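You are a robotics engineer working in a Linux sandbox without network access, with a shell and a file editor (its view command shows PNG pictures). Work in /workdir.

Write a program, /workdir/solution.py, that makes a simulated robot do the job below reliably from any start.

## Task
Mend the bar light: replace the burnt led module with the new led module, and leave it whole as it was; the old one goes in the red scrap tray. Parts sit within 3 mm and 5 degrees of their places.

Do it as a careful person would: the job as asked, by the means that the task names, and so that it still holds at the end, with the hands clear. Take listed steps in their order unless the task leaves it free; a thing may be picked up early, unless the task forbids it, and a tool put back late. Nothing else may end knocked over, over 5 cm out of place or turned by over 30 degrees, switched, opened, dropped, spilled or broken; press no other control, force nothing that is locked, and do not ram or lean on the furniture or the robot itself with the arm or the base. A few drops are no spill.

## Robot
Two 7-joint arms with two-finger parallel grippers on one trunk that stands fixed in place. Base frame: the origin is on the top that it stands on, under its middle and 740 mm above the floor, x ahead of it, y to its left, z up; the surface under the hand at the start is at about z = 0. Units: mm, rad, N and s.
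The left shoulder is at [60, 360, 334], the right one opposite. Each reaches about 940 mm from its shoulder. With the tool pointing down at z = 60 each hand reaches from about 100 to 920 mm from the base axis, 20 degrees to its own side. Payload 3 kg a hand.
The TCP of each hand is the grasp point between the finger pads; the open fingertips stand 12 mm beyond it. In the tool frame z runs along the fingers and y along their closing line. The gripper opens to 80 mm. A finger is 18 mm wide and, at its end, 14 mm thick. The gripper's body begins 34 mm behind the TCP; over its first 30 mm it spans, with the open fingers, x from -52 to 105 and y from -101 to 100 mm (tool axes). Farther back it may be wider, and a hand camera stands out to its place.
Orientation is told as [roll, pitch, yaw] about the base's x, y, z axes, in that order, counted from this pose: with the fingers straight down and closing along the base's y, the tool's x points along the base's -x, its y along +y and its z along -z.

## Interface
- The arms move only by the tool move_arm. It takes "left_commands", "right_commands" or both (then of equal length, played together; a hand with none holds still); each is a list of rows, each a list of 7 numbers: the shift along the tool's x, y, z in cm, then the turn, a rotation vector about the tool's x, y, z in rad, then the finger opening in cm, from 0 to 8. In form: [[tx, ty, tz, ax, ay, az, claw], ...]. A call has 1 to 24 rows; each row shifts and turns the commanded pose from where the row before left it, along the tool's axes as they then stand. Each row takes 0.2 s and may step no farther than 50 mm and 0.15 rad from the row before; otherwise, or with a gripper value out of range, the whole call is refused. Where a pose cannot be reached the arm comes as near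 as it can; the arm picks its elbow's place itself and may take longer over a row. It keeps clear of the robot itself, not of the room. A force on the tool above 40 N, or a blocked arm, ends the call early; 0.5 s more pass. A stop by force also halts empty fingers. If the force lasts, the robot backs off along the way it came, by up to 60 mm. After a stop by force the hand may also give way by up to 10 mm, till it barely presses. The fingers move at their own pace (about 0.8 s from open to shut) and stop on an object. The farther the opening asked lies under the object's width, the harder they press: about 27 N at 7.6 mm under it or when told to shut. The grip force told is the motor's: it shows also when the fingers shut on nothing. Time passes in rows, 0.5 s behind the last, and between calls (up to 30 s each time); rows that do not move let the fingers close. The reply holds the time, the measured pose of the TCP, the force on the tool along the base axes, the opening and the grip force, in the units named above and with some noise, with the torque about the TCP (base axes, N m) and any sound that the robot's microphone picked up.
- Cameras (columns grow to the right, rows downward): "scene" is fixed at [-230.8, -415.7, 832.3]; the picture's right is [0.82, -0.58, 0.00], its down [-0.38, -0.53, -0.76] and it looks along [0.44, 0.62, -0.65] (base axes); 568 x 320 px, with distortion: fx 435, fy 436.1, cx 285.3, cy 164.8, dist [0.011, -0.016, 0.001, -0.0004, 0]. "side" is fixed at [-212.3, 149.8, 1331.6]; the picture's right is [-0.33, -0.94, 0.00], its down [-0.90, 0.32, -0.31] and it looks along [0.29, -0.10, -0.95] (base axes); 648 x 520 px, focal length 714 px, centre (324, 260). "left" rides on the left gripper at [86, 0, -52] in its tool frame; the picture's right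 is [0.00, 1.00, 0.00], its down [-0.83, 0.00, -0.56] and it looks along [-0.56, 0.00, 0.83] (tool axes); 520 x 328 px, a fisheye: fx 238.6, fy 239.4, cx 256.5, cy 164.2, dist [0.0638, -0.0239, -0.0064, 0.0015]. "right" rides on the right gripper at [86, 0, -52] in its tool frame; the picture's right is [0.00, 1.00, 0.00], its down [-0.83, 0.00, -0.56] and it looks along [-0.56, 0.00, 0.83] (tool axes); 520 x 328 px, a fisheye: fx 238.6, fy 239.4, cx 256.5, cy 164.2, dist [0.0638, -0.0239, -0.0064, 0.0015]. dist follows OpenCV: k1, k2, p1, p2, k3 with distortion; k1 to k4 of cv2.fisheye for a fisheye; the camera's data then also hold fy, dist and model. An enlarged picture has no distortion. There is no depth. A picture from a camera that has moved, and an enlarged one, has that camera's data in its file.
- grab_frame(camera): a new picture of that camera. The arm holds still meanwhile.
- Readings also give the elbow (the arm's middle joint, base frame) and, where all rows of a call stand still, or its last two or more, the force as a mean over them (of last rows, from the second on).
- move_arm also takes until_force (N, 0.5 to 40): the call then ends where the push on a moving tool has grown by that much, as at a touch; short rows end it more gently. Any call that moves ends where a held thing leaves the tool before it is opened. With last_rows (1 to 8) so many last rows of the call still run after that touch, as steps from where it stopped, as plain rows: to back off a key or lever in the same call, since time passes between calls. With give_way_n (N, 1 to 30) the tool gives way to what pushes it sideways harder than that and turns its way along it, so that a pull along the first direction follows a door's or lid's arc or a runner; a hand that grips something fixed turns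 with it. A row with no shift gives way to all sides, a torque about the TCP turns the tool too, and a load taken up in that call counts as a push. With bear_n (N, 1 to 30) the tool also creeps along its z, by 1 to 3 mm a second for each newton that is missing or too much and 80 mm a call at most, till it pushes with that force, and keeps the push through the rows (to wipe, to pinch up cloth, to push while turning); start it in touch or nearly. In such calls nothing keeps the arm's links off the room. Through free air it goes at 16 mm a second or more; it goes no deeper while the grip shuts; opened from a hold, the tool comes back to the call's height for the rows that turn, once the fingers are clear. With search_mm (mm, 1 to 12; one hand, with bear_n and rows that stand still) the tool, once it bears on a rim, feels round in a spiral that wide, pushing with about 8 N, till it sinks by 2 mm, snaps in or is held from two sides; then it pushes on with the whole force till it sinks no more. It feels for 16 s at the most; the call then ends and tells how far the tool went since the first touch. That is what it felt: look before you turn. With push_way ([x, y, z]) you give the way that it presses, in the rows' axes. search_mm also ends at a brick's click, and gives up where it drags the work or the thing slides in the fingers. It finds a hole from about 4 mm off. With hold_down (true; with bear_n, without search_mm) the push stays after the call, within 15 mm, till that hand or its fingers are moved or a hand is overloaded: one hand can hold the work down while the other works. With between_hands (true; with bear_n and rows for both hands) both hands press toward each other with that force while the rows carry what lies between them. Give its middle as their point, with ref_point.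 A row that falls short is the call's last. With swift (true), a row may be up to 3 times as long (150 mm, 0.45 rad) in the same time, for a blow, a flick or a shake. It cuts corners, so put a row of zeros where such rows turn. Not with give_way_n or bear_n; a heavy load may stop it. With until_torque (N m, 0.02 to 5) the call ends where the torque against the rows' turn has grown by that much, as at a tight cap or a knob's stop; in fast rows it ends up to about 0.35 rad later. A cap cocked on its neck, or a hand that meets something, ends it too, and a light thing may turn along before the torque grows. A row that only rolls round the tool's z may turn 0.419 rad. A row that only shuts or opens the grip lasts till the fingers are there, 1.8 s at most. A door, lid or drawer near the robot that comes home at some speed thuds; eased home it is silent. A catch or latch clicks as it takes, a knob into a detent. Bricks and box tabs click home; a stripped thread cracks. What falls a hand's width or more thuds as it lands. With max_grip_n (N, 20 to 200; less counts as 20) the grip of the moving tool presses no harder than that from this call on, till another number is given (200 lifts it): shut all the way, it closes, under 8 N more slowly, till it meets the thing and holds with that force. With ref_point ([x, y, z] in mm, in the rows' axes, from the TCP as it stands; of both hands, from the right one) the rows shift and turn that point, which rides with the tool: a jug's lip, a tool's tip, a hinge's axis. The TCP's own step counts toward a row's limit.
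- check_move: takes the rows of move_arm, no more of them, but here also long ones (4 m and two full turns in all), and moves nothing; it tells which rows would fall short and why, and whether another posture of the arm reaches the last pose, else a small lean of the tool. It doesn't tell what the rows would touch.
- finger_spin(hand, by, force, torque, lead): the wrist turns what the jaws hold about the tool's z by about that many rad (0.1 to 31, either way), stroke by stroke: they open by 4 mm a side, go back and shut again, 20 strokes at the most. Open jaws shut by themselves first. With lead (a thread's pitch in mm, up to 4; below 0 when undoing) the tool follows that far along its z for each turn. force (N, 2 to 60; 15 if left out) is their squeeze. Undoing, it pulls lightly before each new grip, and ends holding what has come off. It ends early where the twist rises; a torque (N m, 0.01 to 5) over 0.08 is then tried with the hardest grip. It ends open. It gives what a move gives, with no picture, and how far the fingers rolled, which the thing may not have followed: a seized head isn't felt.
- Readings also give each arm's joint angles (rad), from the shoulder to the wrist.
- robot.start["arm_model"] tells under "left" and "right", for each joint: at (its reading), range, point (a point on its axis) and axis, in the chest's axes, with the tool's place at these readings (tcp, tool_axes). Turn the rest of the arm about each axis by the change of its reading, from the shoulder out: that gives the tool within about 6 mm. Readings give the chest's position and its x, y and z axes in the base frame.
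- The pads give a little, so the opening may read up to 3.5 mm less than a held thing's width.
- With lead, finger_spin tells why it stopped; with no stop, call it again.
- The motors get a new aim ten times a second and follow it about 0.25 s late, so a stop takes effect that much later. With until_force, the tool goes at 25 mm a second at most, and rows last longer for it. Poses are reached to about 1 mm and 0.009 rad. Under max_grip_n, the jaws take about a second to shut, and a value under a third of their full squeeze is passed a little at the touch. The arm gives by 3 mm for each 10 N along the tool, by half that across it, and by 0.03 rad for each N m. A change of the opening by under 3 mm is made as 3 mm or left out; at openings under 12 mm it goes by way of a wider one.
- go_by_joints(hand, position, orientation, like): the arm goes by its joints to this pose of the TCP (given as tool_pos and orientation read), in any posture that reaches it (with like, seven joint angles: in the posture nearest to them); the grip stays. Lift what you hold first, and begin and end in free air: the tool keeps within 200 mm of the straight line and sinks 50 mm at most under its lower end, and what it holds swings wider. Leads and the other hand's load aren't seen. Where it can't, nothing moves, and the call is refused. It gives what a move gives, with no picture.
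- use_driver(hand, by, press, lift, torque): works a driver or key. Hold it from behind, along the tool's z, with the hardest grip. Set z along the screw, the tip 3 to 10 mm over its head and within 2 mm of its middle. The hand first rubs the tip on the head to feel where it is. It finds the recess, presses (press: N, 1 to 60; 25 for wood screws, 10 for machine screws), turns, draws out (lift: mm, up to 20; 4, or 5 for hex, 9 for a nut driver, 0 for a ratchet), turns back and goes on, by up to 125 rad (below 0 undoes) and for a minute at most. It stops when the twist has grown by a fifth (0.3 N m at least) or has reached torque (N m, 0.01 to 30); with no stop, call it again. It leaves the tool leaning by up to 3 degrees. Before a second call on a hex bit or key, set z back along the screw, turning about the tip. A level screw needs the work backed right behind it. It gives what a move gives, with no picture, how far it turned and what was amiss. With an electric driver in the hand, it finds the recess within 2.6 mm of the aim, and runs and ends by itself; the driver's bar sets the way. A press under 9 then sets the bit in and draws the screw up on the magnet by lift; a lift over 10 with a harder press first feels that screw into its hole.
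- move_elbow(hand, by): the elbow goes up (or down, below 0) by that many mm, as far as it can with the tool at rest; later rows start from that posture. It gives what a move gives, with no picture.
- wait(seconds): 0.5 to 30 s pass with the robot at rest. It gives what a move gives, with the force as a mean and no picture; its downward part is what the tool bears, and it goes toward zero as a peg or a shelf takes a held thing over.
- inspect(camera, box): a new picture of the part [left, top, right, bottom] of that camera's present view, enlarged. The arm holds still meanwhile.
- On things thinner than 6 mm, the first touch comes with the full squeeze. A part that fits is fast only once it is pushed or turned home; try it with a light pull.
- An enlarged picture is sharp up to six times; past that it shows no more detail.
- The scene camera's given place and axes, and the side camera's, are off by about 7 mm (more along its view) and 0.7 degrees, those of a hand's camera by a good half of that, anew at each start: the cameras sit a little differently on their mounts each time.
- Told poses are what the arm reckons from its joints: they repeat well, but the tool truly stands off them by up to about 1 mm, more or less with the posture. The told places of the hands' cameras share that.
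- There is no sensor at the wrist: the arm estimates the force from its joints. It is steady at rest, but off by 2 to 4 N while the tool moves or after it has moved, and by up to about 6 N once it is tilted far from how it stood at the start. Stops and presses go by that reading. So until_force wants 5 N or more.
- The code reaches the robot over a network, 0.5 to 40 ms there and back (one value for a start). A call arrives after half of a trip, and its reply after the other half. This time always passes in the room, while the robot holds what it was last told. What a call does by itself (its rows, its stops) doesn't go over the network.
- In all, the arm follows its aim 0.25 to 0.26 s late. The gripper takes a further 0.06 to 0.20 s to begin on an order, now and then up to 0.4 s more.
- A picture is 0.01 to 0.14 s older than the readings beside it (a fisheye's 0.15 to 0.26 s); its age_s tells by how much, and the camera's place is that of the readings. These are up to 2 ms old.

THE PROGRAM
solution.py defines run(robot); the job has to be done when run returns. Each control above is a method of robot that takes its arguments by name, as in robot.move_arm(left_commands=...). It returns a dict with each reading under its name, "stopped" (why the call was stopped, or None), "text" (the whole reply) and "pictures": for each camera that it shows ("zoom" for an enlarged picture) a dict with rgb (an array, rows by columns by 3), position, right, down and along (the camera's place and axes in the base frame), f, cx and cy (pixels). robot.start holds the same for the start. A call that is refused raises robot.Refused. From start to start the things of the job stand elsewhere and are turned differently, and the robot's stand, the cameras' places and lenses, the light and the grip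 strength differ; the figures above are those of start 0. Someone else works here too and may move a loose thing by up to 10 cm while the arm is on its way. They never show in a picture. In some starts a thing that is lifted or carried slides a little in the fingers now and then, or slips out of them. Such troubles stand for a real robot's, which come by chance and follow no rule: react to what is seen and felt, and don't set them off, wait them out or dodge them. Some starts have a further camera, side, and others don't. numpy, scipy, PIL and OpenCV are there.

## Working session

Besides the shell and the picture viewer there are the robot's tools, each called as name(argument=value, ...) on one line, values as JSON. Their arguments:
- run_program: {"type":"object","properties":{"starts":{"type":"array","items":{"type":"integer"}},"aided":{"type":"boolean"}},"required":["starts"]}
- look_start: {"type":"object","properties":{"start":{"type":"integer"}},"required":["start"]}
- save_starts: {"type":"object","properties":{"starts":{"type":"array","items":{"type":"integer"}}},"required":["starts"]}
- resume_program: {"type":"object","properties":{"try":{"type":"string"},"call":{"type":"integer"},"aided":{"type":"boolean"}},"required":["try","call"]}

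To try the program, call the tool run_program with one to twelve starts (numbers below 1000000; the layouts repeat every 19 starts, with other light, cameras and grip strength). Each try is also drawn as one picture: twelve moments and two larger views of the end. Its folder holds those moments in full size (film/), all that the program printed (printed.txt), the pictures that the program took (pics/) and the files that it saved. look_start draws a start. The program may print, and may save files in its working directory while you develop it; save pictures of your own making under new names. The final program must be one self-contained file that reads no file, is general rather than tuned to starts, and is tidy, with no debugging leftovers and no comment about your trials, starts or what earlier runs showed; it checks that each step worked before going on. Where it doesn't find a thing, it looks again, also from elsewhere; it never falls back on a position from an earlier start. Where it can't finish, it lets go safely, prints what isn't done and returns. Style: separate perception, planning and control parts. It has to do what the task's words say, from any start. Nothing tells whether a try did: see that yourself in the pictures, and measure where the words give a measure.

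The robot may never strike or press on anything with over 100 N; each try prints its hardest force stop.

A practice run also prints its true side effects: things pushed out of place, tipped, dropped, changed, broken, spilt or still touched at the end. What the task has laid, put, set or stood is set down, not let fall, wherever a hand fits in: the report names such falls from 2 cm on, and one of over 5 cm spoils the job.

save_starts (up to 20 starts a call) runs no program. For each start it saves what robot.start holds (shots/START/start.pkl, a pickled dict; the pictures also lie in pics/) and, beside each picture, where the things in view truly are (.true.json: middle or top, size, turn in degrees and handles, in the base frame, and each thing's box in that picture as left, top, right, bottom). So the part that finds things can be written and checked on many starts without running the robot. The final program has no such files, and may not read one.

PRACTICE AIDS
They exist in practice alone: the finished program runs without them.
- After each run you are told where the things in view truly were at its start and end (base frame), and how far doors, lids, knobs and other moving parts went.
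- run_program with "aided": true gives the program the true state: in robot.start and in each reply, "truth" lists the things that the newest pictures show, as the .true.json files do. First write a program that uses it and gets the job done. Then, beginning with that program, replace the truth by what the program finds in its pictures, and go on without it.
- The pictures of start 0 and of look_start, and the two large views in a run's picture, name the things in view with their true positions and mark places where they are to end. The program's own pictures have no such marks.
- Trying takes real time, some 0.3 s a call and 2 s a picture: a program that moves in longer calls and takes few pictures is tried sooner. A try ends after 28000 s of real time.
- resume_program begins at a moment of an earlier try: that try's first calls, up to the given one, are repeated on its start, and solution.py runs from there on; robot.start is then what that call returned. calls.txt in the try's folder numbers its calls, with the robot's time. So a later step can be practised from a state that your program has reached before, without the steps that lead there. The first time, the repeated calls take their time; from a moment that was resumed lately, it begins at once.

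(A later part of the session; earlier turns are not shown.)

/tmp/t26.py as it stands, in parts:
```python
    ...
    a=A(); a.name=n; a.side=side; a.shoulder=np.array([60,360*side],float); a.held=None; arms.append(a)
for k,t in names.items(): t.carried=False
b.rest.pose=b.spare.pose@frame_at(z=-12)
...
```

View /workdir/v/a.png

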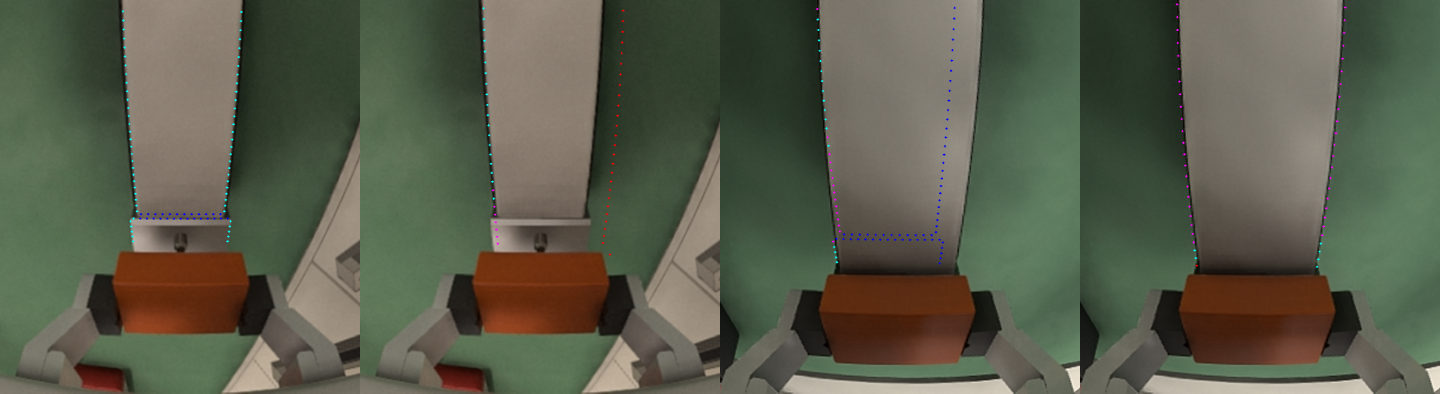

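View /workdir/v/b.png

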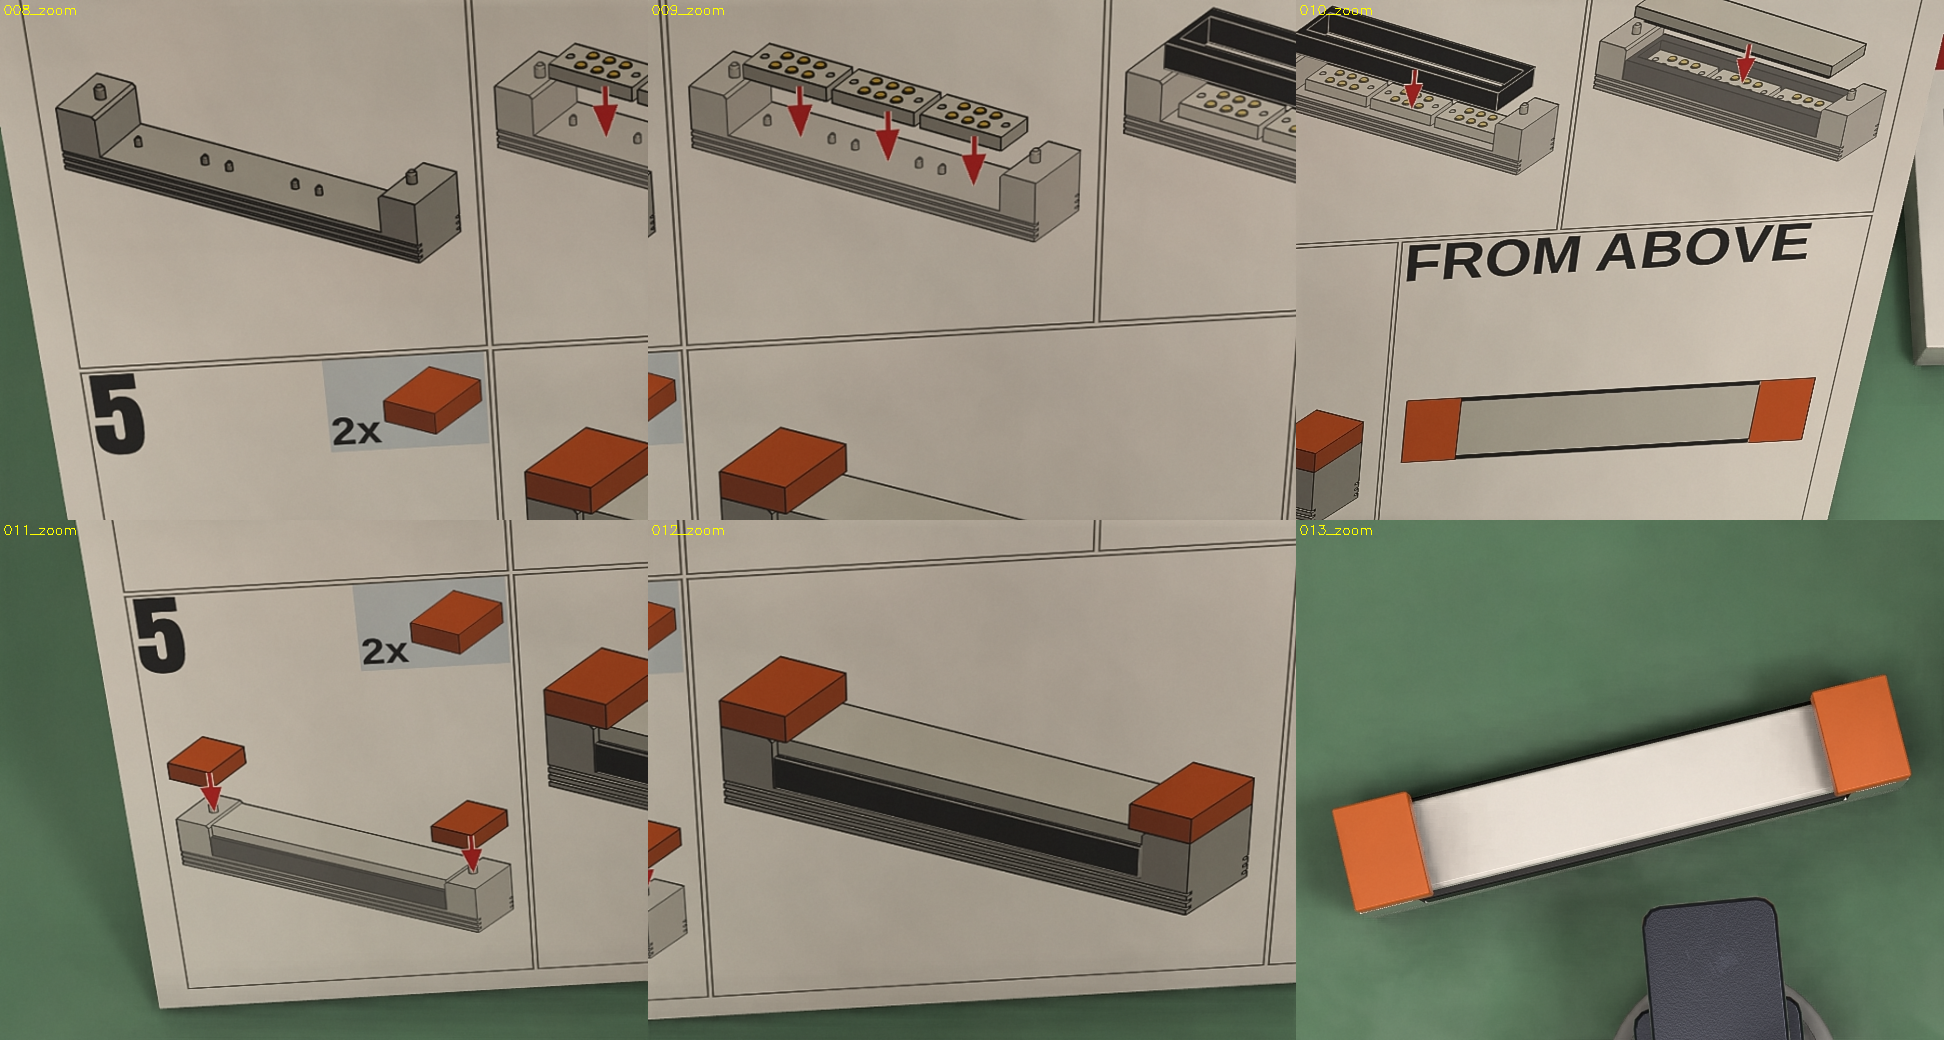

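```bash
cd /workdir && sed -i 's/^for k,t in names.items():$/for k,t in [x for x in names.items() if x[1].pose is not None]:/' /tmp/t26.py && python3 /tmp/t26.py 031_start25 cover | head -1
```

```text
[('housing', array([187., 172.,   0.]), False), ('clip0', array([234.,  96.,   0.]), False), ('clip1', array([306.,  73.,   0.]), False), ('cover', array([187., 172.,  16.]), True), ('burnt', None, True), ('spare', array([281., 372.,  12.]), False), ('rest', array([281., 372.,   0.]), False), ('tray', array([225., -39.,   0.]), False), ('leaflet', array([457.,  49.,   0.]), False)]
```

View /workdir/v/b.png

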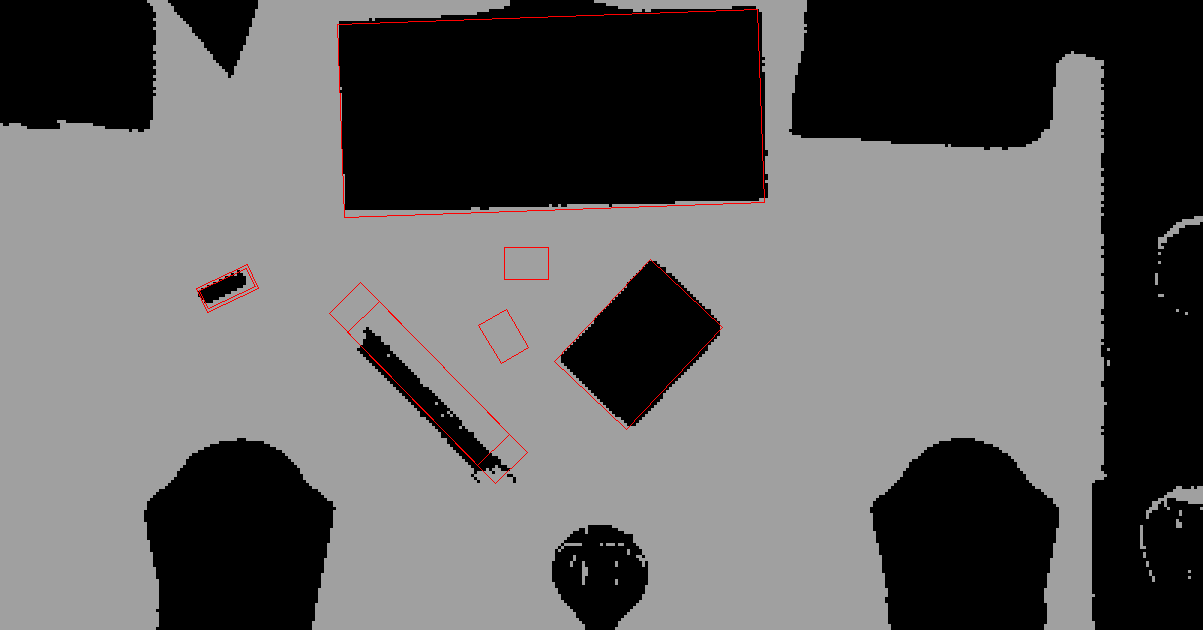

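```bash
cd /workdir && wc -l src/*.py && cat src/a_model.py
```

```text
   192 src/a_model.py
   593 src/b_vision.py
   584 src/c_plan.py
   175 src/d_control.py
    76 src/dev.py
   447 src/e_task.py
    87 src/stub_vision.py
    15 src/x_hand.py
    25 src/x_map.py
    32 src/x_park.py
  2226 total
"""Mend the bar light: swap its burnt LED module for the new one.

The end clips and the cover (glare frame with the diffuser in it) are set
aside, the burnt module goes into the scrap tray, the new one onto the free
pins, and the light is closed again.  Units: mm, rad, N.
"""
import heapq
import math
import re
from collections import Counter
from contextlib import suppress
from dataclasses import dataclass, replace
from itertools import chain, islice

import cv2
import numpy as np
from scipy.optimize import least_squares
from scipy.spatial.transform import Rotation


class Trouble(Exception):
    """A step did not work; the caller may try it again."""


class Unreachable(Trouble):
    """The arm has no clear way to where it should go."""


class Slipped(Trouble):
    """The held part has left the fingers."""


class Bumped(Trouble):
    """The arm was stopped by something on its way."""


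# ======================================================================
# Geometry and the parts' dimensions
# ======================================================================

FINGERS_DOWN = np.diag([-1.0, 1.0, -1.0, 1.0])


def wrap(angle, period=2 * math.pi):
    return (angle + period / 2) % period - period / 2


def frame_at(x=0.0, y=0.0, z=0.0, yaw=0.0, pitch=0.0, roll=0.0):
    pose = np.eye(4)
    pose[:3, :3] = Rotation.from_euler("xyz", [roll, pitch, yaw]).as_matrix()
    pose[:3, 3] = x, y, z
    return pose


def inverse(pose):
    return np.linalg.inv(pose)


def apply(pose, points):
    return np.asarray(points, float) @ pose[:3, :3].T + pose[:3, 3]


def yaw_of(pose):
    return math.atan2(-pose[0, 1], pose[1, 1])


def tool_frame(stance):
    """A stance is the tool's (x, y, z, yaw, pitch)."""
    return frame_at(*stance) @ FINGERS_DOWN


def stance_of(tool):
    upright = tool @ FINGERS_DOWN
    yaw = yaw_of(upright)
    pitch = math.atan2(-upright[2, 0], upright[2, 2])
    return np.array([*tool[:3, 3], yaw, pitch])


def raised(stance, by):
    return stance + np.array([0.0, 0.0, by, 0.0, 0.0])


def drift(pose, other):
    """How far two poses are apart, counting a turn as the way of a point 60 mm out."""
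    return np.linalg.norm(pose[:3, 3] - other[:3, 3]) + 60 * abs(wrap(yaw_of(pose) - yaw_of(other)))


@dataclass(frozen=True)
class Shape:
    """A box whose frame lies in the middle of its underside, x along its length."""
    name: str
    length: float
    width: float
    height: float
    grip_height: float = 0.0


HOUSING = Shape("housing", 238, 44, 52, 45.0)
CLIP = Shape("end clip", 32, 44, 15, 14.0)
COVER = Shape("cover", 186, 44, 28, 15.0)
FRAME = Shape("glare frame", 186, 44, 18, 15.0)
DIFFUSER = Shape("diffuser", 186, 38, 16, 19.5)
MODULE = Shape("led module", 56, 26, 10, 14.0)
TRAY = Shape("scrap tray", 140, 100, 30)
LEAFLET = Shape("leaflet", 420, 193, 265)

BED_TOP = 16.0          # the housing's floor, which carries modules and frame
BLOCK_TOP = 44.0        # its two end blocks, which carry the clips
BLOCK_INNER = 95.0
BLOCK_LENGTH = 24.0
PEG_X = 107.0
CLIP_X = 103.0
SLOT_PITCH = 60.0
DIFFUSER_RISE = 12.0    # the diffuser's underside over the frame's
REST_TOP = 12.0         # the block on which the new module waits
TRAY_FLOOR = 4.0
TRAY_TAPER = 2.0
LEAFLET_LEAN = 0.505    # the sheet's run per unit of height


@dataclass(eq=False)
class Thing:
    """What is known of one thing on the bench."""
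    shape: Shape
    pose: np.ndarray = None
    seat: np.ndarray = None     # its place in the housing's frame
    seated: bool = False
    latched: bool = False       # a clip that has snapped onto its peg
    carried: bool = False
    lost: bool = False          # the pose only tells where it was last
    label: str = ""


def clip_seat(end):
    """A clip's own x points outward, since its hole is off its middle."""
    return frame_at(end * CLIP_X, 0, BLOCK_TOP, 0 if end > 0 else math.pi)


def module_seat(slot):
    return frame_at(slot * SLOT_PITCH, 0, BED_TOP)


class Bench:
    """The things of the job."""

    def __init__(self):
        self.housing = Thing(HOUSING, label="bar light")
        self.clips = [Thing(CLIP, seat=clip_seat(end), seated=True, latched=True, label="end clip")
                      for end in (1, -1)]
        self.cover = Thing(COVER, seat=frame_at(z=BED_TOP), seated=True, label="cover")
        self.burnt = Thing(MODULE, seated=True, label="burnt module")
        self.spare = Thing(MODULE, label="new module")
        self.rest = Thing(Shape("module rest", 52, 20, REST_TOP))
        self.tray = Thing(TRAY, label="scrap tray")
        self.leaflet = Thing(LEAFLET, label="leaflet")

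    @property
    def parts(self):
        return [*self.clips, self.cover, self.burnt, self.spare]

    @property
    def loose(self):
        """The things that may be moved each by itself."""
        return [self.housing, self.tray] + [part for part in self.parts if not part.seated and not part.carried]

    def move(self, thing, pose):
        """Seated parts go with the housing, and the rest is under the new module if that lies so high."""
        thing.pose, thing.lost = pose, False
        for part in self.parts if thing is self.housing else ():
            if part.seated and part.seat is not None:
                part.pose = pose @ part.seat
        if thing is self.spare and pose[2, 3] == REST_TOP:
            self.rest.pose = pose @ frame_at(z=-REST_TOP)

    def over_tray(self, pose):
        if self.tray.pose is None:
            return False
        x, y, _ = apply(inverse(self.tray.pose), pose[:3, 3])
        return abs(x) < TRAY.length / 2 - 10 and abs(y) < TRAY.width / 2 - 10

    def in_tray(self, part):
        return not part.seated and not part.carried and self.over_tray(part.pose) and part.pose[2, 3] < TRAY_FLOOR + 8

    def on_light(self, part):
        """Whether the part is in its seat or lies anyhow on the housing."""
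        if part.seated:
            return True
        x, y, z = apply(inverse(self.housing.pose), part.pose[:3, 3])
        return abs(x) < HOUSING.length / 2 + 10 and abs(y) < HOUSING.width / 2 + 10 and z > 6

    def fixed(self, part):
        return part.seated and (part.latched or part.shape is not CLIP)
```

```bash
cd /workdir && cat src/c_plan.py
```

```text
# ======================================================================
# Planning
# ======================================================================
# A slab is (x, y, yaw, half length, half width, z): z is the top of an
# obstacle, and the underside of something that the arm moves.

FINGER_ROOM = 8.0       # the play on each side of a part as the fingers come and go
TRAVEL_GAP = 8.0
WORK_GAP = 4.0
HOVER = 25.0
EMPTY_TRAVEL = 80.0     # empty fingers travel above everything that lies on the mat
LONGEST_DRAG = 38.0
SEARCH_EFFORT = 4000
STANCE_SCALE = np.array([1, 1, 1, 110, 110])
REFUSAL_SCALE = np.array([1, 1, 0.7, 60, 200])
REFUSAL_RADIUS = 14.0   # round a stance that the robot has said it can't take
ROUTE_TRIES = 7

SHOULDER_HEIGHT = 333.0
WRIST_HEIGHT = 207.0    # over the TCP
WRIST_OFFSET = 88.0
FOLDED_ARM = 215.0      # shoulder to wrist with the elbow bent all the way
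STRETCHED_ARM = 715.0
BASE_RADIUS = 80.0
SHOULDER_RADIUS = 135.0
BASE_ROOM = 100.0       # between the hand's body and the axis of the other arm's base
SHOULDER_ROOM = 192.0   # between the wrist and the other arm's shoulder
HAND_BODY = np.array([(0, 0, 0, 25, 101, 55), (-34, 0, 0, 86, 20, 55)], float)
POLE = (-25.0, 0.0, 0.0, 75.0, 48.0, 1000.0)
POLE_CORE = np.array([-40.0, 0.0, 0.0, 68.0, 30.0, 1000.0])

ASIDE, SEAT, SCRAP = "aside", "seat", "scrap"


@dataclass
class Goal:
    """Where a part is to go; if aside, then maybe for a taker (arm, grasp) to carry it on."""
    kind: str
    taker: tuple = None


def slab(pose, x, y, half_length, half_width, z):
    centre = apply(pose, [x, y, 0.0])
    return centre[0], centre[1], yaw_of(pose), half_length, half_width, pose[2, 3] + z


def outline(thing):
    return slab(thing.pose, 0, 0, thing.shape.length / 2, thing.shape.width / 2, thing.shape.height)


def side_gaps(a, b):
    """How far apart two slabs are in plan view (below 0: they overlap); broadcasts."""
    dx, dy = b[..., 0] - a[..., 0], b[..., 1] - a[..., 1]
    cos, sin = abs(np.cos(a[..., 2] - b[..., 2])), abs(np.sin(a[..., 2] - b[..., 2]))
    gap = -np.inf
    for own, other in ((a, b), (b, a)):
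        c, s = np.cos(own[..., 2]), np.sin(own[..., 2])
        along = abs(dx * c + dy * s) - own[..., 3] - other[..., 3] * cos - other[..., 4] * sin
        across = abs(dy * c - dx * s) - own[..., 4] - other[..., 3] * sin - other[..., 4] * cos
        gap = np.maximum(gap, np.maximum(along, across))
    return gap


def point_gaps(slabs, point):
    """How far a point is from each slab in plan view."""
    dx, dy = point[0] - slabs[..., 0], point[1] - slabs[..., 1]
    cos, sin = np.cos(slabs[..., 2]), np.sin(slabs[..., 2])
    return np.hypot(np.maximum(0, abs(dx * cos + dy * sin) - slabs[..., 3]),
                    np.maximum(0, abs(dy * cos - dx * sin) - slabs[..., 4]))


def body_slabs():
    """The hand's body, its front box, the camera and the wrist in the upright frame."""
    return np.array([(0, 0, 0, 26, 101, 34), (40, 0, 0, 13, 22, 40), (-91, 0, 0, 8, 15, 45),
                     (-91, 0, 0, 20, 15, 54), (0, 0, 0, 33, 101, 50), (0, 0, 0, 90, 90, 105)], float)


def finger_slabs(opening):
    return np.array([row for side in (1, -1) for row in (
        (0, side * (opening / 2 + 7), 0, 9, 7, -12), (0, side * (opening / 2 + 13), 0, 11, 13, 8))], float)


def hand_slabs(opening):
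    return np.vstack([body_slabs(), finger_slabs(opening)])


def part_slab(shape, in_hand):
    """The held part as a slab that stays level when the tool leans as it did at the grip."""
    pose = FINGERS_DOWN @ in_hand
    level = frame_at(pitch=stance_of(inverse(in_hand))[4]) @ pose
    return np.array([slab(level, 0, 0, shape.length / 2, shape.width / 2, 0)])


def placed(slabs, stances, leaning=True):
    """Slabs that ride with the tool at each stance, in the base frame: stances x slabs x 6."""
    q = np.atleast_2d(stances)[:, None, :]
    cos, sin = np.cos(q[..., 3]), np.sin(q[..., 3])
    lean = q[..., 4] * leaning
    x = slabs[:, 0] * np.cos(lean) + slabs[:, 5] * np.sin(lean)
    z = slabs[:, 5] * np.cos(lean) - slabs[:, 0] * np.sin(lean) - slabs[:, 3] * abs(np.sin(lean))
    return np.stack(np.broadcast_arrays(
        q[..., 0] + cos * x - sin * slabs[:, 1], q[..., 1] + sin * x + cos * slabs[:, 1],
        q[..., 3] + slabs[:, 2], slabs[:, 3], slabs[:, 4], q[..., 2] + z), axis=-1)


@dataclass(frozen=True)
class Grasp:
    """Where the tool holds a part: turn 0 or pi is across it, else by its ends."""
    shape: Shape
    shift: float
    turn: float
    lean: float = 0.0
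    awkwardness: float = 0.0

    @property
    def span(self):
        return self.shape.width if abs(math.sin(self.turn)) < 0.5 else self.shape.length

    @property
    def opening(self):
        return min(80.0, self.span + 2 * FINGER_ROOM)

    @property
    def hover(self):
        return max(HOVER, self.shape.height - self.shape.grip_height + 24)

    @property
    def in_hand(self):
        height = self.shape.grip_height + 7 * abs(self.lean)
        return inverse(frame_at(z=height, yaw=self.turn) @ frame_at(self.shift, pitch=self.lean) @ FINGERS_DOWN)


def grasps_for(shape, by_ends=False):
    """Long parts are taken a little short of their middle, so that the camera sees their near end."""
    shifts = {CLIP: (0,), MODULE: (0, -12, 12, -20)}.get(shape, (-18, -28, -38))
    leans = (0.0, -0.12, -0.2, -0.3) if shape in (CLIP, MODULE) else (0.0,)
    grasps = [Grasp(shape, shift, turn, lean, 100 * rank - 800 * lean)
              for lean in leans for rank, shift in enumerate(shifts) for turn in (0.0, math.pi)]
    if by_ends and shape.length < 60:
        grasps += [Grasp(shape, 0, turn, lean, 50 - 800 * lean) for lean in leans for turn in (math.pi / 2, -math.pi / 2)]
    return grasps


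class Planner:
    """Chooses views, grasps, places to set things down, and paths."""

    def __init__(self, bench, mat, arms):
        self.bench, self.mat, self.arms = bench, mat, arms
        self.refusals = {arm: [] for arm in arms}
        self.failures = Counter()       # of each (arm, grasp)

    def forget_refusals(self):
        for refused in self.refusals.values():
            refused.clear()

    # ---- obstacles

    def obstacles(self, without=()):
        bench, slabs = self.bench, []
        if bench.housing.pose is not None and bench.housing not in without:
            pose = bench.housing.pose
            slabs.append(slab(pose, 0, 0, HOUSING.length / 2, HOUSING.width / 2, BED_TOP + MODULE.height))
            for end in (1, -1):
                slabs.append(slab(pose, end * PEG_X, 0, 12, HOUSING.width / 2, BLOCK_TOP))
                slabs.append(slab(pose, end * PEG_X, 0, 4, 4, HOUSING.height))
        if bench.tray.pose is not None:
            half_length, half_width = TRAY.length / 2, TRAY.width / 2
            for side in (1, -1):
                slabs.append(slab(bench.tray.pose, side * (half_length - 3), 0, 3, half_width, TRAY.height))
                slabs.append(slab(bench.tray.pose, 0, side * (half_width - 3), half_length, 3, TRAY.height))
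        for thing in (*bench.parts, bench.rest):
            hidden = thing.seated and bench.housing in without
            if thing.pose is not None and not hidden and thing not in without and not thing.carried:
                slabs.append(outline(thing))
        return np.array(slabs, float).reshape(-1, 6)

    def leaflet_gaps(self, movers):
        """The leaflet leans back, so at each height its face lies elsewhere."""
        height = np.clip(movers[..., 5], 0, LEAFLET.height)
        if self.bench.leaflet.pose is None:
            return movers[..., 5] - LEAFLET.height
        pose = self.bench.leaflet.pose
        front = height * LEAFLET_LEAN
        middle = front / 2
        section = np.stack(np.broadcast_arrays(
            pose[0, 3] + pose[0, 1] * middle, pose[1, 3] + pose[1, 1] * middle, yaw_of(pose),
            LEAFLET.length / 2 + 10, (LEAFLET.width - front) / 2), axis=-1)
        return np.maximum(side_gaps(movers, section), movers[..., 5] - LEAFLET.height - 10) - 2

    def gaps(self, movers, fixed):
        gaps = self.leaflet_gaps(movers)
        if len(fixed):
            a = movers[:, :, None, :]
            gaps = np.minimum(gaps, np.maximum(side_gaps(a, fixed), a[..., 5] - fixed[:, 5]).min(axis=2))
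        return gaps.min(axis=1)

    def hand_room(self, slabs, stances, without=()):
        """The least gap between these slabs of the hand and the room, for each stance."""
        return self.gaps(placed(slabs, stances), self.obstacles(without))

    def load_room(self, load, stances, without=()):
        """The same for a carried part, of which the robot knows nothing."""
        movers = placed(load, stances, leaning=False)
        feet = [(arm.shoulder[0] - 80, arm.shoulder[1], 0, 80, 100, 1000) for arm in self.arms]
        radius = np.interp(movers[..., 5], (130, 230), (BASE_RADIUS, SHOULDER_RADIUS))
        bases = [(point_gaps(movers, arm.shoulder) - radius).min(axis=1) for arm in self.arms]
        return np.minimum.reduce([self.gaps(movers, np.vstack([self.obstacles(without), POLE, feet])), *bases])

    # ---- reach

    @staticmethod
    def for_arm(arm, stances):
        """The same stances with the yaw wound so that it lies within the wrist's range."""
        stances = np.array(stances, float)
        heading = np.arctan2(stances[..., 1] - arm.shoulder[1], stances[..., 0] - arm.shoulder[0])
        middle = heading - arm.side * math.pi / 4
        stances[..., 3] = middle + wrap(stances[..., 3] - middle)
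        return stances

    def other_base(self, arm):
        return next(other for other in self.arms if other is not arm).shoulder

    def reach_margin(self, arm, stances):
        """A rough measure in mm of how easily the arm takes each stance (below 0: it can't)."""
        q = np.atleast_2d(stances)
        wrist = q[:, :2] + WRIST_HEIGHT * np.sin(q[:, 4:]) * np.stack([np.cos(q[:, 3]), np.sin(q[:, 3])], axis=-1)
        rise = q[:, 2] + WRIST_HEIGHT * np.cos(q[:, 4]) - SHOULDER_HEIGHT
        offset, other = wrist - arm.shoulder, self.other_base(arm)
        length = np.hypot(np.hypot(*offset.T) - WRIST_OFFSET, rise)
        twist = abs(q[:, 3] - np.arctan2(offset[:, 1], offset[:, 0]) + arm.side * math.pi / 4)
        neighbour = np.hypot(np.hypot(*(wrist - other).T), np.minimum(0, rise)) - np.clip(rise, 0, 80)
        body = placed(HAND_BODY, q)
        refusals = [np.linalg.norm((q - refused) * REFUSAL_SCALE, axis=1) - REFUSAL_RADIUS
                    for refused in self.refusals[arm]]
        return np.minimum.reduce([length - FOLDED_ARM, STRETCHED_ARM - length, (2.7 - twist) * 100,
                                  neighbour - SHOULDER_ROOM, point_gaps(body, other).min(axis=1) - BASE_ROOM,
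                                  side_gaps(body, POLE_CORE).min(axis=1), *refusals])

    # ---- paths

    def roadmap(self, arm, start, goal):
        """Stances to travel by: the two ends, stances above and behind them, and a coarse grid."""
        near = [end + [-back * math.cos(end[3]), -back * math.sin(end[3]), rise, 0, 0]
                for end in (start, goal) for back in (0, 60) for rise in (0, 12, 25, 40, 60, 100, 180)]
        yaws = np.append(np.arange(-5, 6) * 0.7, [start[3], goal[3]])
        yaws = yaws[(yaws > min(start[3], goal[3]) - 0.8) & (yaws < max(start[3], goal[3]) + 0.8)]
        grid = np.stack(np.meshgrid(np.arange(150.0, 400, 55), np.arange(-420.0, 421, 70), [70.0, 110, 170, 290],
                                    yaws, [goal[4] if arm.held else 0.0]), axis=-1).reshape(-1, 5)
        return np.vstack([start, goal, near[1:14], near[15:], grid]), 28

    def search_path(self, arm, start, goal, spare_reach):
        """The shortest clear way through the roadmap; empty fingers keep high, a load keeps low."""
        hand = hand_slabs(max(arm.opening, arm.claw))
        load = None if arm.held is None else part_slab(arm.held.shape, arm.in_hand)
        end_reach = self.reach_margin(arm, [start, goal])

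        def room(stances):
            from_ends = np.linalg.norm(stances[:, None, :3] - [start[:3], goal[:3]], axis=-1)
            wanted = np.minimum(spare_reach, (end_reach - 1 + np.maximum(0, from_ends - 60) / 4).min(axis=1))
            gaps = [self.reach_margin(arm, stances) - wanted, self.hand_room(hand, stances) - WORK_GAP]
            if load is not None:
                gaps.append(self.load_room(load, stances) - TRAVEL_GAP)
            return np.minimum.reduce(gaps)

        def passable(a, b):
            if np.allclose(a[[0, 1, 3, 4]], b[[0, 1, 3, 4]]):
                return self.reach_margin(arm, [a, b]).min() >= min(0.0, end_reach.min() - 1)
            return room(np.linspace(a, b, 2 + int(np.linalg.norm((b - a) * STANCE_SCALE) / 10))).min() >= 0

        nodes, near_count = self.roadmap(arm, start, goal)
        usable = (np.arange(len(nodes)) < near_count) | (room(nodes) >= 0)
        nodes = nodes[usable]
        to_goal = np.linalg.norm((nodes - goal) * STANCE_SCALE, axis=1)
        parents, queue = {}, [(0.0, 0.0, 0, 0)]
        for _ in range(SEARCH_EFFORT):
            while queue and queue[0][2] in parents:
                heapq.heappop(queue)
            if not queue:
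                break
            _, cost, node, parent = heapq.heappop(queue)
            if not passable(nodes[parent], nodes[node]):
                continue
            parents[node] = parent
            if node == 1:
                path = []
                while node:
                    path.insert(0, nodes[node])
                    node = parents[node]
                return path
            length = np.linalg.norm((nodes - nodes[node]) * STANCE_SCALE, axis=1)
            sideways = np.hypot(*(nodes - nodes[node])[:, :2].T)
            low, high = np.minimum(nodes[:, 2], nodes[node, 2]), np.maximum(nodes[:, 2], nodes[node, 2])
            total = cost + 10 + length + sideways * (high / 150 if arm.held else 2.0 * (low < EMPTY_TRAVEL))
            for other in np.flatnonzero((length < 170) | (np.arange(len(nodes)) < near_count) | (node < near_count)):
                heapq.heappush(queue, (total[other] + 1.5 * to_goal[other], total[other], other, node))
        return None

    def route(self, arm, goal, then=()):
        """A path to the goal that the robot itself also finds clear, or None."""
        for _ in range(ROUTE_TRIES):
            path = self.search_path(arm, arm.stance, goal, 30.0) or self.search_path(arm, arm.stance, goal, 0.0)
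            refused = [] if path is None else arm.refused_stances(path + list(then))
            if not refused:
                return path
            self.refusals[arm] += refused
            if any(np.linalg.norm((end - stance) * REFUSAL_SCALE) < REFUSAL_RADIUS
                   for end in (goal, *then) for stance in refused):
                return None
        self.refusals[arm].append(goal)
        return None

    # ---- where to look from

    def survey_stances(self, arm):
        spots = [(330, 330, 2.1), (230, 60, 1.6), (300, -150, 1.7), (380, 420, 1.6), (300, 0, 2.6), (200, -60, 0.3)]
< truncated lines 318-328 >
...each_margin(arm, stances) > 10)]
            if len(stances):
                break
        return stances

    def lookouts(self, arm, point, height, count):
        """Stances that face a point from different sides, the nearest first."""
        for rise in (0, 80, 160):
            stances = self.stances_facing(arm, point, height + rise)
            if len(stances):
                break
        chosen = []
        for stance in sorted(stances, key=lambda q: np.linalg.norm((q - arm.stance) * [1, 1, 1, 100, 0])):
            if len(chosen) < count and all(abs(wrap(stance[3] - q[3])) > 0.9 for q in chosen):
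                chosen.append(stance)
        return chosen

    def calibration_stances(self, arm):
        """Views of the light from two heights and from sides far apart."""
        centre = self.bench.housing.pose[:3, 3]
        chosen = self.lookouts(arm, centre, 230, 1)
        for height in (130, 170, 230, 300):
            stances = self.stances_facing(arm, centre, height)
            if len(stances) and np.ptp(stances[:, 3]) > 1.5:
                middle = (stances[:, 3].min() + stances[:, 3].max()) / 2
                return chosen + [stances[np.argmin(abs(stances[:, 3] - middle - turn))] for turn in (-1.3, 0, 1.3)]
        return chosen + self.lookouts(arm, centre, 170, 3)

    def hover_for(self, arm, target):
        """The least height over the target at which the held part may be moved sideways."""
        load = part_slab(arm.held.shape, arm.in_hand)
        for height in range(int(HOVER), 90, 3):
            if self.load_room(load, raised(target, height))[0] > TRAVEL_GAP + 2:
                return float(height)
        return 90.0

    def peeks(self, arm, target):
        """Stances from which the camera sees past the held part to its seat: (ahead, aside, up, turn) off it."""
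        offsets = {CLIP: [(20, 0, 0, 0), (0, 0, 22, 0), (0, 30, 0, 0), (0, -30, 0, 0)],
                   COVER: [(0, side * aside, 0, side * turn) for aside, turn in ((70, 0), (55, 0), (0, 0.6), (0, 0.4))
                           for side in (1, -1)]}.get(arm.held.shape, [(0, 0, 0, 0), (15, 0, 10, 0)])
        above = raised(target, self.hover_for(arm, target))
        stances = np.array([above + [*apply(frame_at(yaw=target[3]), offset[:3]), offset[3], 0] for offset in offsets])
        load = part_slab(arm.held.shape, arm.in_hand)
        margin = np.minimum.reduce([self.reach_margin(arm, stances), self.load_room(load, stances) - TRAVEL_GAP,
                                    self.hand_room(hand_slabs(arm.opening), stances) - WORK_GAP])
        return [stances[i] for i in np.argsort(margin < 2, kind="stable") if margin[i] > 0][:4] or [above]

    # ---- grasps

    def stance_for(self, arm, pose, in_hand):
        return self.for_arm(arm, stance_of(pose @ inverse(in_hand)))

    def stances_over(self, arm, spots, z, in_hand):
        """The stances that put the held part on spots (x, y, yaw) at height z."""
        q = stance_of(frame_at(z=z) @ inverse(in_hand))
        cos, sin = np.cos(spots[:, 2]), np.sin(spots[:, 2])
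        return self.for_arm(arm, np.stack(np.broadcast_arrays(
            spots[:, 0] + cos * q[0] - sin * q[1], spots[:, 1] + sin * q[0] + cos * q[1],
            q[2], spots[:, 2] + q[3], q[4]), axis=-1))

    def work_margin(self, arm, stances, grasp, part, support=None):
        """How comfortably the open hand fits round the part at each stance and above it (below 0: not at all)."""
        stances = np.atleast_2d(stances)
        return np.minimum.reduce([self.hand_room(body_slabs(), stances, [part]) - WORK_GAP,
                                  self.hand_room(finger_slabs(grasp.opening), stances, [part, support]) - WORK_GAP,
                                  self.reach_margin(arm, stances),
                                  self.reach_margin(arm, raised(stances, grasp.hover + 5))])

    @staticmethod
    def stance_cost(arm, stances, margin):
        heading = np.arctan2(stances[..., 1] - arm.shoulder[1], stances[..., 0] - arm.shoulder[0])
        return (4 * np.maximum(0, 25 - margin) + 30 * np.maximum(0, 6 - margin)
                + 40 * np.maximum(0, abs(stances[..., 3] - heading) - 1.2))

    def transfers(self, part, goal, working):
        """(arm, grasp, goal) for moving the part, the easiest first; then ways with a stop on the mat."""
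        support = self.bench.housing if self.bench.on_light(part) else self.bench.rest
        for direct in (True, False):
            ways = []
            for arm in self.arms:
                for grasp in grasps_for(part.shape, by_ends=not direct and not part.seated):
                    origin = self.stance_for(arm, part.pose, grasp.in_hand)
                    margin = self.work_margin(arm, origin, grasp, part, support)[0]
                    if margin > 0:
                        cost = (self.stance_cost(arm, origin, margin) + grasp.awkwardness
                                + 100 * (arm is not working) + 150 * self.failures[arm, grasp])
                        ways.append((cost, arm, grasp, origin))
            stages = [goal] if direct else [Goal(ASIDE, taker) for taker in self.takers(part, goal)]
            plans = []
            for cost, arm, grasp, origin in sorted(ways, key=lambda way: way[0]):
                if len(plans) >= 4 and cost > min(plan[0] for plan in plans):
                    break
                for stage in stages:
                    places = self.places(arm, part, stage, grasp, grasp.in_hand, origin)
                    if places:
                        plans.append((cost + places[0][0], arm, grasp, stage))
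            for _, arm, grasp, stage in sorted(plans, key=lambda plan: plan[0])[:4]:
                yield arm, grasp, stage

    def takers(self, part, goal):
        """The best (arm, grasp) for bringing the part to its goal, if it could be picked up at will."""
        ways = []
        for arm in self.arms if goal.kind != ASIDE else ():
            for grasp in grasps_for(part.shape):
                places = self.places(arm, part, goal, grasp, grasp.in_hand, None)
                if places:
                    ways.append((places[0][0] + grasp.awkwardness, arm, grasp))
        return [way[1:] for way in sorted(ways, key=lambda way: way[0])[:3]]

    # ---- places

    def places(self, arm, part, goal, grasp, in_hand, origin):
        """(cost, pose) of the best ways to set the part down at its goal."""
        if goal.kind == SEAT:
            return self.seat_places(arm, part, grasp, in_hand)
        if goal.kind == SCRAP:
            return self.tray_places(arm, part, grasp, in_hand)
        return self.free_places(arm, part, grasp, in_hand, origin, goal.taker)

    def seat_places(self, arm, part, grasp, in_hand):
        """The cover and the module also fit the other way round, which is the second choice."""
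        places = []
        for turn in (0.0,) if part.shape is CLIP else (0.0, math.pi):
            pose = self.bench.housing.pose @ part.seat @ frame_at(yaw=turn)
            stance = self.stance_for(arm, pose, in_hand)
            margin = self.work_margin(arm, stance, grasp, part, self.bench.housing)[0]
            if margin > -2:
                places.append((self.stance_cost(arm, stance, margin) + 400 * (turn > 0), pose))
        return sorted(places, key=lambda place: place[0])

    @staticmethod
    def best_places(spots, z, cost, count=3):
        places = []
        for i in np.argsort(cost):
            if len(places) == count or not np.isfinite(cost[i]):
                break
            if all(np.hypot(*(spots[i, :2] - pose[:2, 3])) + 60 * abs(wrap(spots[i, 2] - yaw_of(pose))) > 35
                   for _, pose in places):
                places.append((cost[i], frame_at(spots[i, 0], spots[i, 1], z, spots[i, 2])))
        return places

    def tray_places(self, arm, part, grasp, in_hand):
        tray = self.bench.tray.pose
        grid = np.array([(x, y, 0) for x in range(-40, 41, 8) for y in range(-24, 25, 4)], float)
        spots = np.array([(*point[:2], yaw_of(tray) + turn) for point in apply(tray, grid)
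                          for turn in np.arange(-6, 6) * math.pi / 6])
        z = tray[2, 3] + TRAY_FLOOR
        stances = self.stances_over(arm, spots, z, in_hand)
        margin = np.minimum(self.work_margin(arm, stances, grasp, part),
                            self.load_room(part_slab(part.shape, in_hand), stances, [part]) - WORK_GAP)
        margin = np.minimum(margin, self.reach_margin(arm, raised(stances, TRAY.height + 10)))
        cost = self.stance_cost(arm, stances, margin) + np.hypot(*(spots[:, :2] - tray[:2, 3]).T)
        return self.best_places(spots, z, np.where(margin > (-1 if part.carried else 2), cost, np.inf))

    def free_places(self, arm, part, grasp, in_hand, origin, taker=None):
        """Bare mat near the origin, out of the way of all other work."""
        shape = part.shape
        spots = np.stack(np.meshgrid(np.arange(30, 400, 12.0), np.arange(-420, 421, 12.0),
                                     np.arange(-12, 12) * math.pi / 12), axis=-1).reshape(-1, 3)
        spots = spots[self.mat.room_at(spots[:, :2]) > shape.width / 2 + 10]
        stances = self.stances_over(arm, spots, 0.0, in_hand)
        load = part_slab(shape, in_hand)
        keep = self.reach_margin(arm, raised(stances, 70)) > 12
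        keep[keep] = side_gaps(placed(load, stances[keep], False), self.finger_zones(part)).min(axis=1) > 0
        low = np.vstack([load, finger_slabs(grasp.opening)[::2]])
        keep[keep] = self.mat.room_under(placed(low, stances[keep], False)).min(axis=1) > 8
        spots, stances = spots[keep], stances[keep]
        if not len(spots):
            return []
        margin = np.minimum.reduce([
            self.work_margin(arm, stances, grasp, None if part.seated else part) - 4,
            self.load_room(load, stances, [part]) - 14,
            side_gaps(placed(load, stances, False), self.finger_zones(part)).min(axis=1) + 6,
            self.mat.room_from_strangers(placed(body_slabs()[:3], stances)).min(axis=1)])
        if taker is not None:
            next_arm, next_grasp = taker
            next_stances = self.stances_over(next_arm, spots, 0.0, next_grasp.in_hand)
            margin = np.minimum(margin, self.work_margin(next_arm, next_stances, next_grasp, part) - 8)
        cramped = np.maximum(0, 70 - self.reach_margin(arm, stances)) + np.maximum(0, 140 - stances[:, 0])
        cost = (self.stance_cost(arm, stances, margin) + 2.5 * cramped
                + 0.5 * np.hypot(*(stances[:, :2] - origin[:2]).T) + 30 * abs(stances[:, 3] - origin[3]))
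        return self.best_places(spots, 0.0, np.where(margin > 0, cost, np.inf))

    def finger_zones(self, part):
        """Ground that the fingers need beside the other things."""
        bench = self.bench
        zones = [slab(bench.housing.pose, 0, 0, HOUSING.length / 2 + 10, HOUSING.width / 2 + 28, 0), outline(bench.tray)]
        for other in bench.parts:
            if other is not part and not other.seated and other.pose is not None:
                ends = 30 if other is bench.spare else 8
                zones.append(slab(other.pose, 0, 0, other.shape.length / 2 + ends, other.shape.width / 2 + 32, 0))
        return np.array(zones)

    def neighbours(self, part):
        """The loose parts that lie so near the part or the light that they may hinder the fingers."""
        bench = self.bench
        others = [other for other in bench.loose if other in bench.parts and other is not part and not bench.in_tray(other)]
        gaps = {other: side_gaps(np.array(outline(other)), np.array([outline(part), outline(bench.housing)])).min()
                for other in others}
        return sorted((other for other in others if gaps[other] < 30), key=gaps.get)

    # ---- making room round the light

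    def light_margins(self, shifts):
        """For each shift of the housing, how well the worst of its seats can be reached."""
        bench = self.bench
        seats = [(part.shape, part.seat) for part in (*bench.clips, bench.cover)]
        if not bench.spare.seated:
            slots = [module_seat(slot) for slot in (-1, 0, 1)] if bench.spare.seat is None else [bench.spare.seat]
            seats += [(MODULE, seat) for seat in slots]
        worst = np.inf
        for shape, seat in seats:
            best = -np.inf
            for arm in self.arms:
                for grasp in grasps_for(shape):
                    if grasp.lean == 0 or shape is CLIP:
                        stances = self.stance_for(arm, bench.housing.pose @ seat, grasp.in_hand) + shifts
                        best = np.maximum(best, np.minimum.reduce([
                            self.hand_room(hand_slabs(grasp.opening), stances, [bench.housing]) - WORK_GAP,
                            self.reach_margin(arm, stances), self.reach_margin(arm, raised(stances, grasp.hover + 5))]))
            worst = np.minimum(worst, best)
        return worst

    def better_shift(self, wanted, dragged):
        """None if all seats are reached well enough, else the least shift of the housing that helps."""
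        housing = self.bench.housing
        now = self.light_margins(np.zeros((1, 5)))[0]
        if now >= wanted:
            return None
        steps = np.arange(-60, 61, 4.0)
        shifts = np.array([(x, y, 0, 0, 0) for x in steps for y in steps])
        shifts = shifts[np.hypot(*(dragged + shifts[:, :2]).T) <= LONGEST_DRAG]
        slid = self.load_room(np.array([outline(housing)]) * [1, 1, 1, 1, 1, 0], shifts, [housing])
        shifts = shifts[slid > TRAVEL_GAP]
        if not len(shifts):
            return None
        margins = np.minimum(self.light_margins(shifts), wanted + 8)
        best = np.argmax(margins - 0.1 * np.hypot(*shifts[:, :2].T))
        return shifts[best] if margins[best] > now + 3 else None

    def drags(self, shift):
        """(arm, part, grasp) for sliding the light by its cover or by an end, the easiest first."""
        housing, cover = self.bench.housing, self.bench.cover
        handles = [(housing, Grasp(HOUSING, end * PEG_X, turn, lean, 200 - 800 * lean))
                   for end in (1, -1) for turn in (0.0, math.pi) for lean in (0.0, -0.15)]
        if cover.seated:
            handles += [(cover, Grasp(COVER, along, turn, 0.0, 2 * abs(along)))
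                        for along in range(-60, 61, 15) for turn in (0.0, math.pi)]
        ways = []
        for arm in self.arms:
            for part, grasp in handles:
                stance = self.stance_for(arm, part.pose, grasp.in_hand)
                margin = self.work_margin(arm, [stance, stance + shift], grasp, part, housing).min()
                if margin > 0:
                    ways.append((self.stance_cost(arm, stance, margin) + grasp.awkwardness, arm, part, grasp))
        return [way[1:] for way in sorted(ways, key=lambda way: way[0])[:4]]
```

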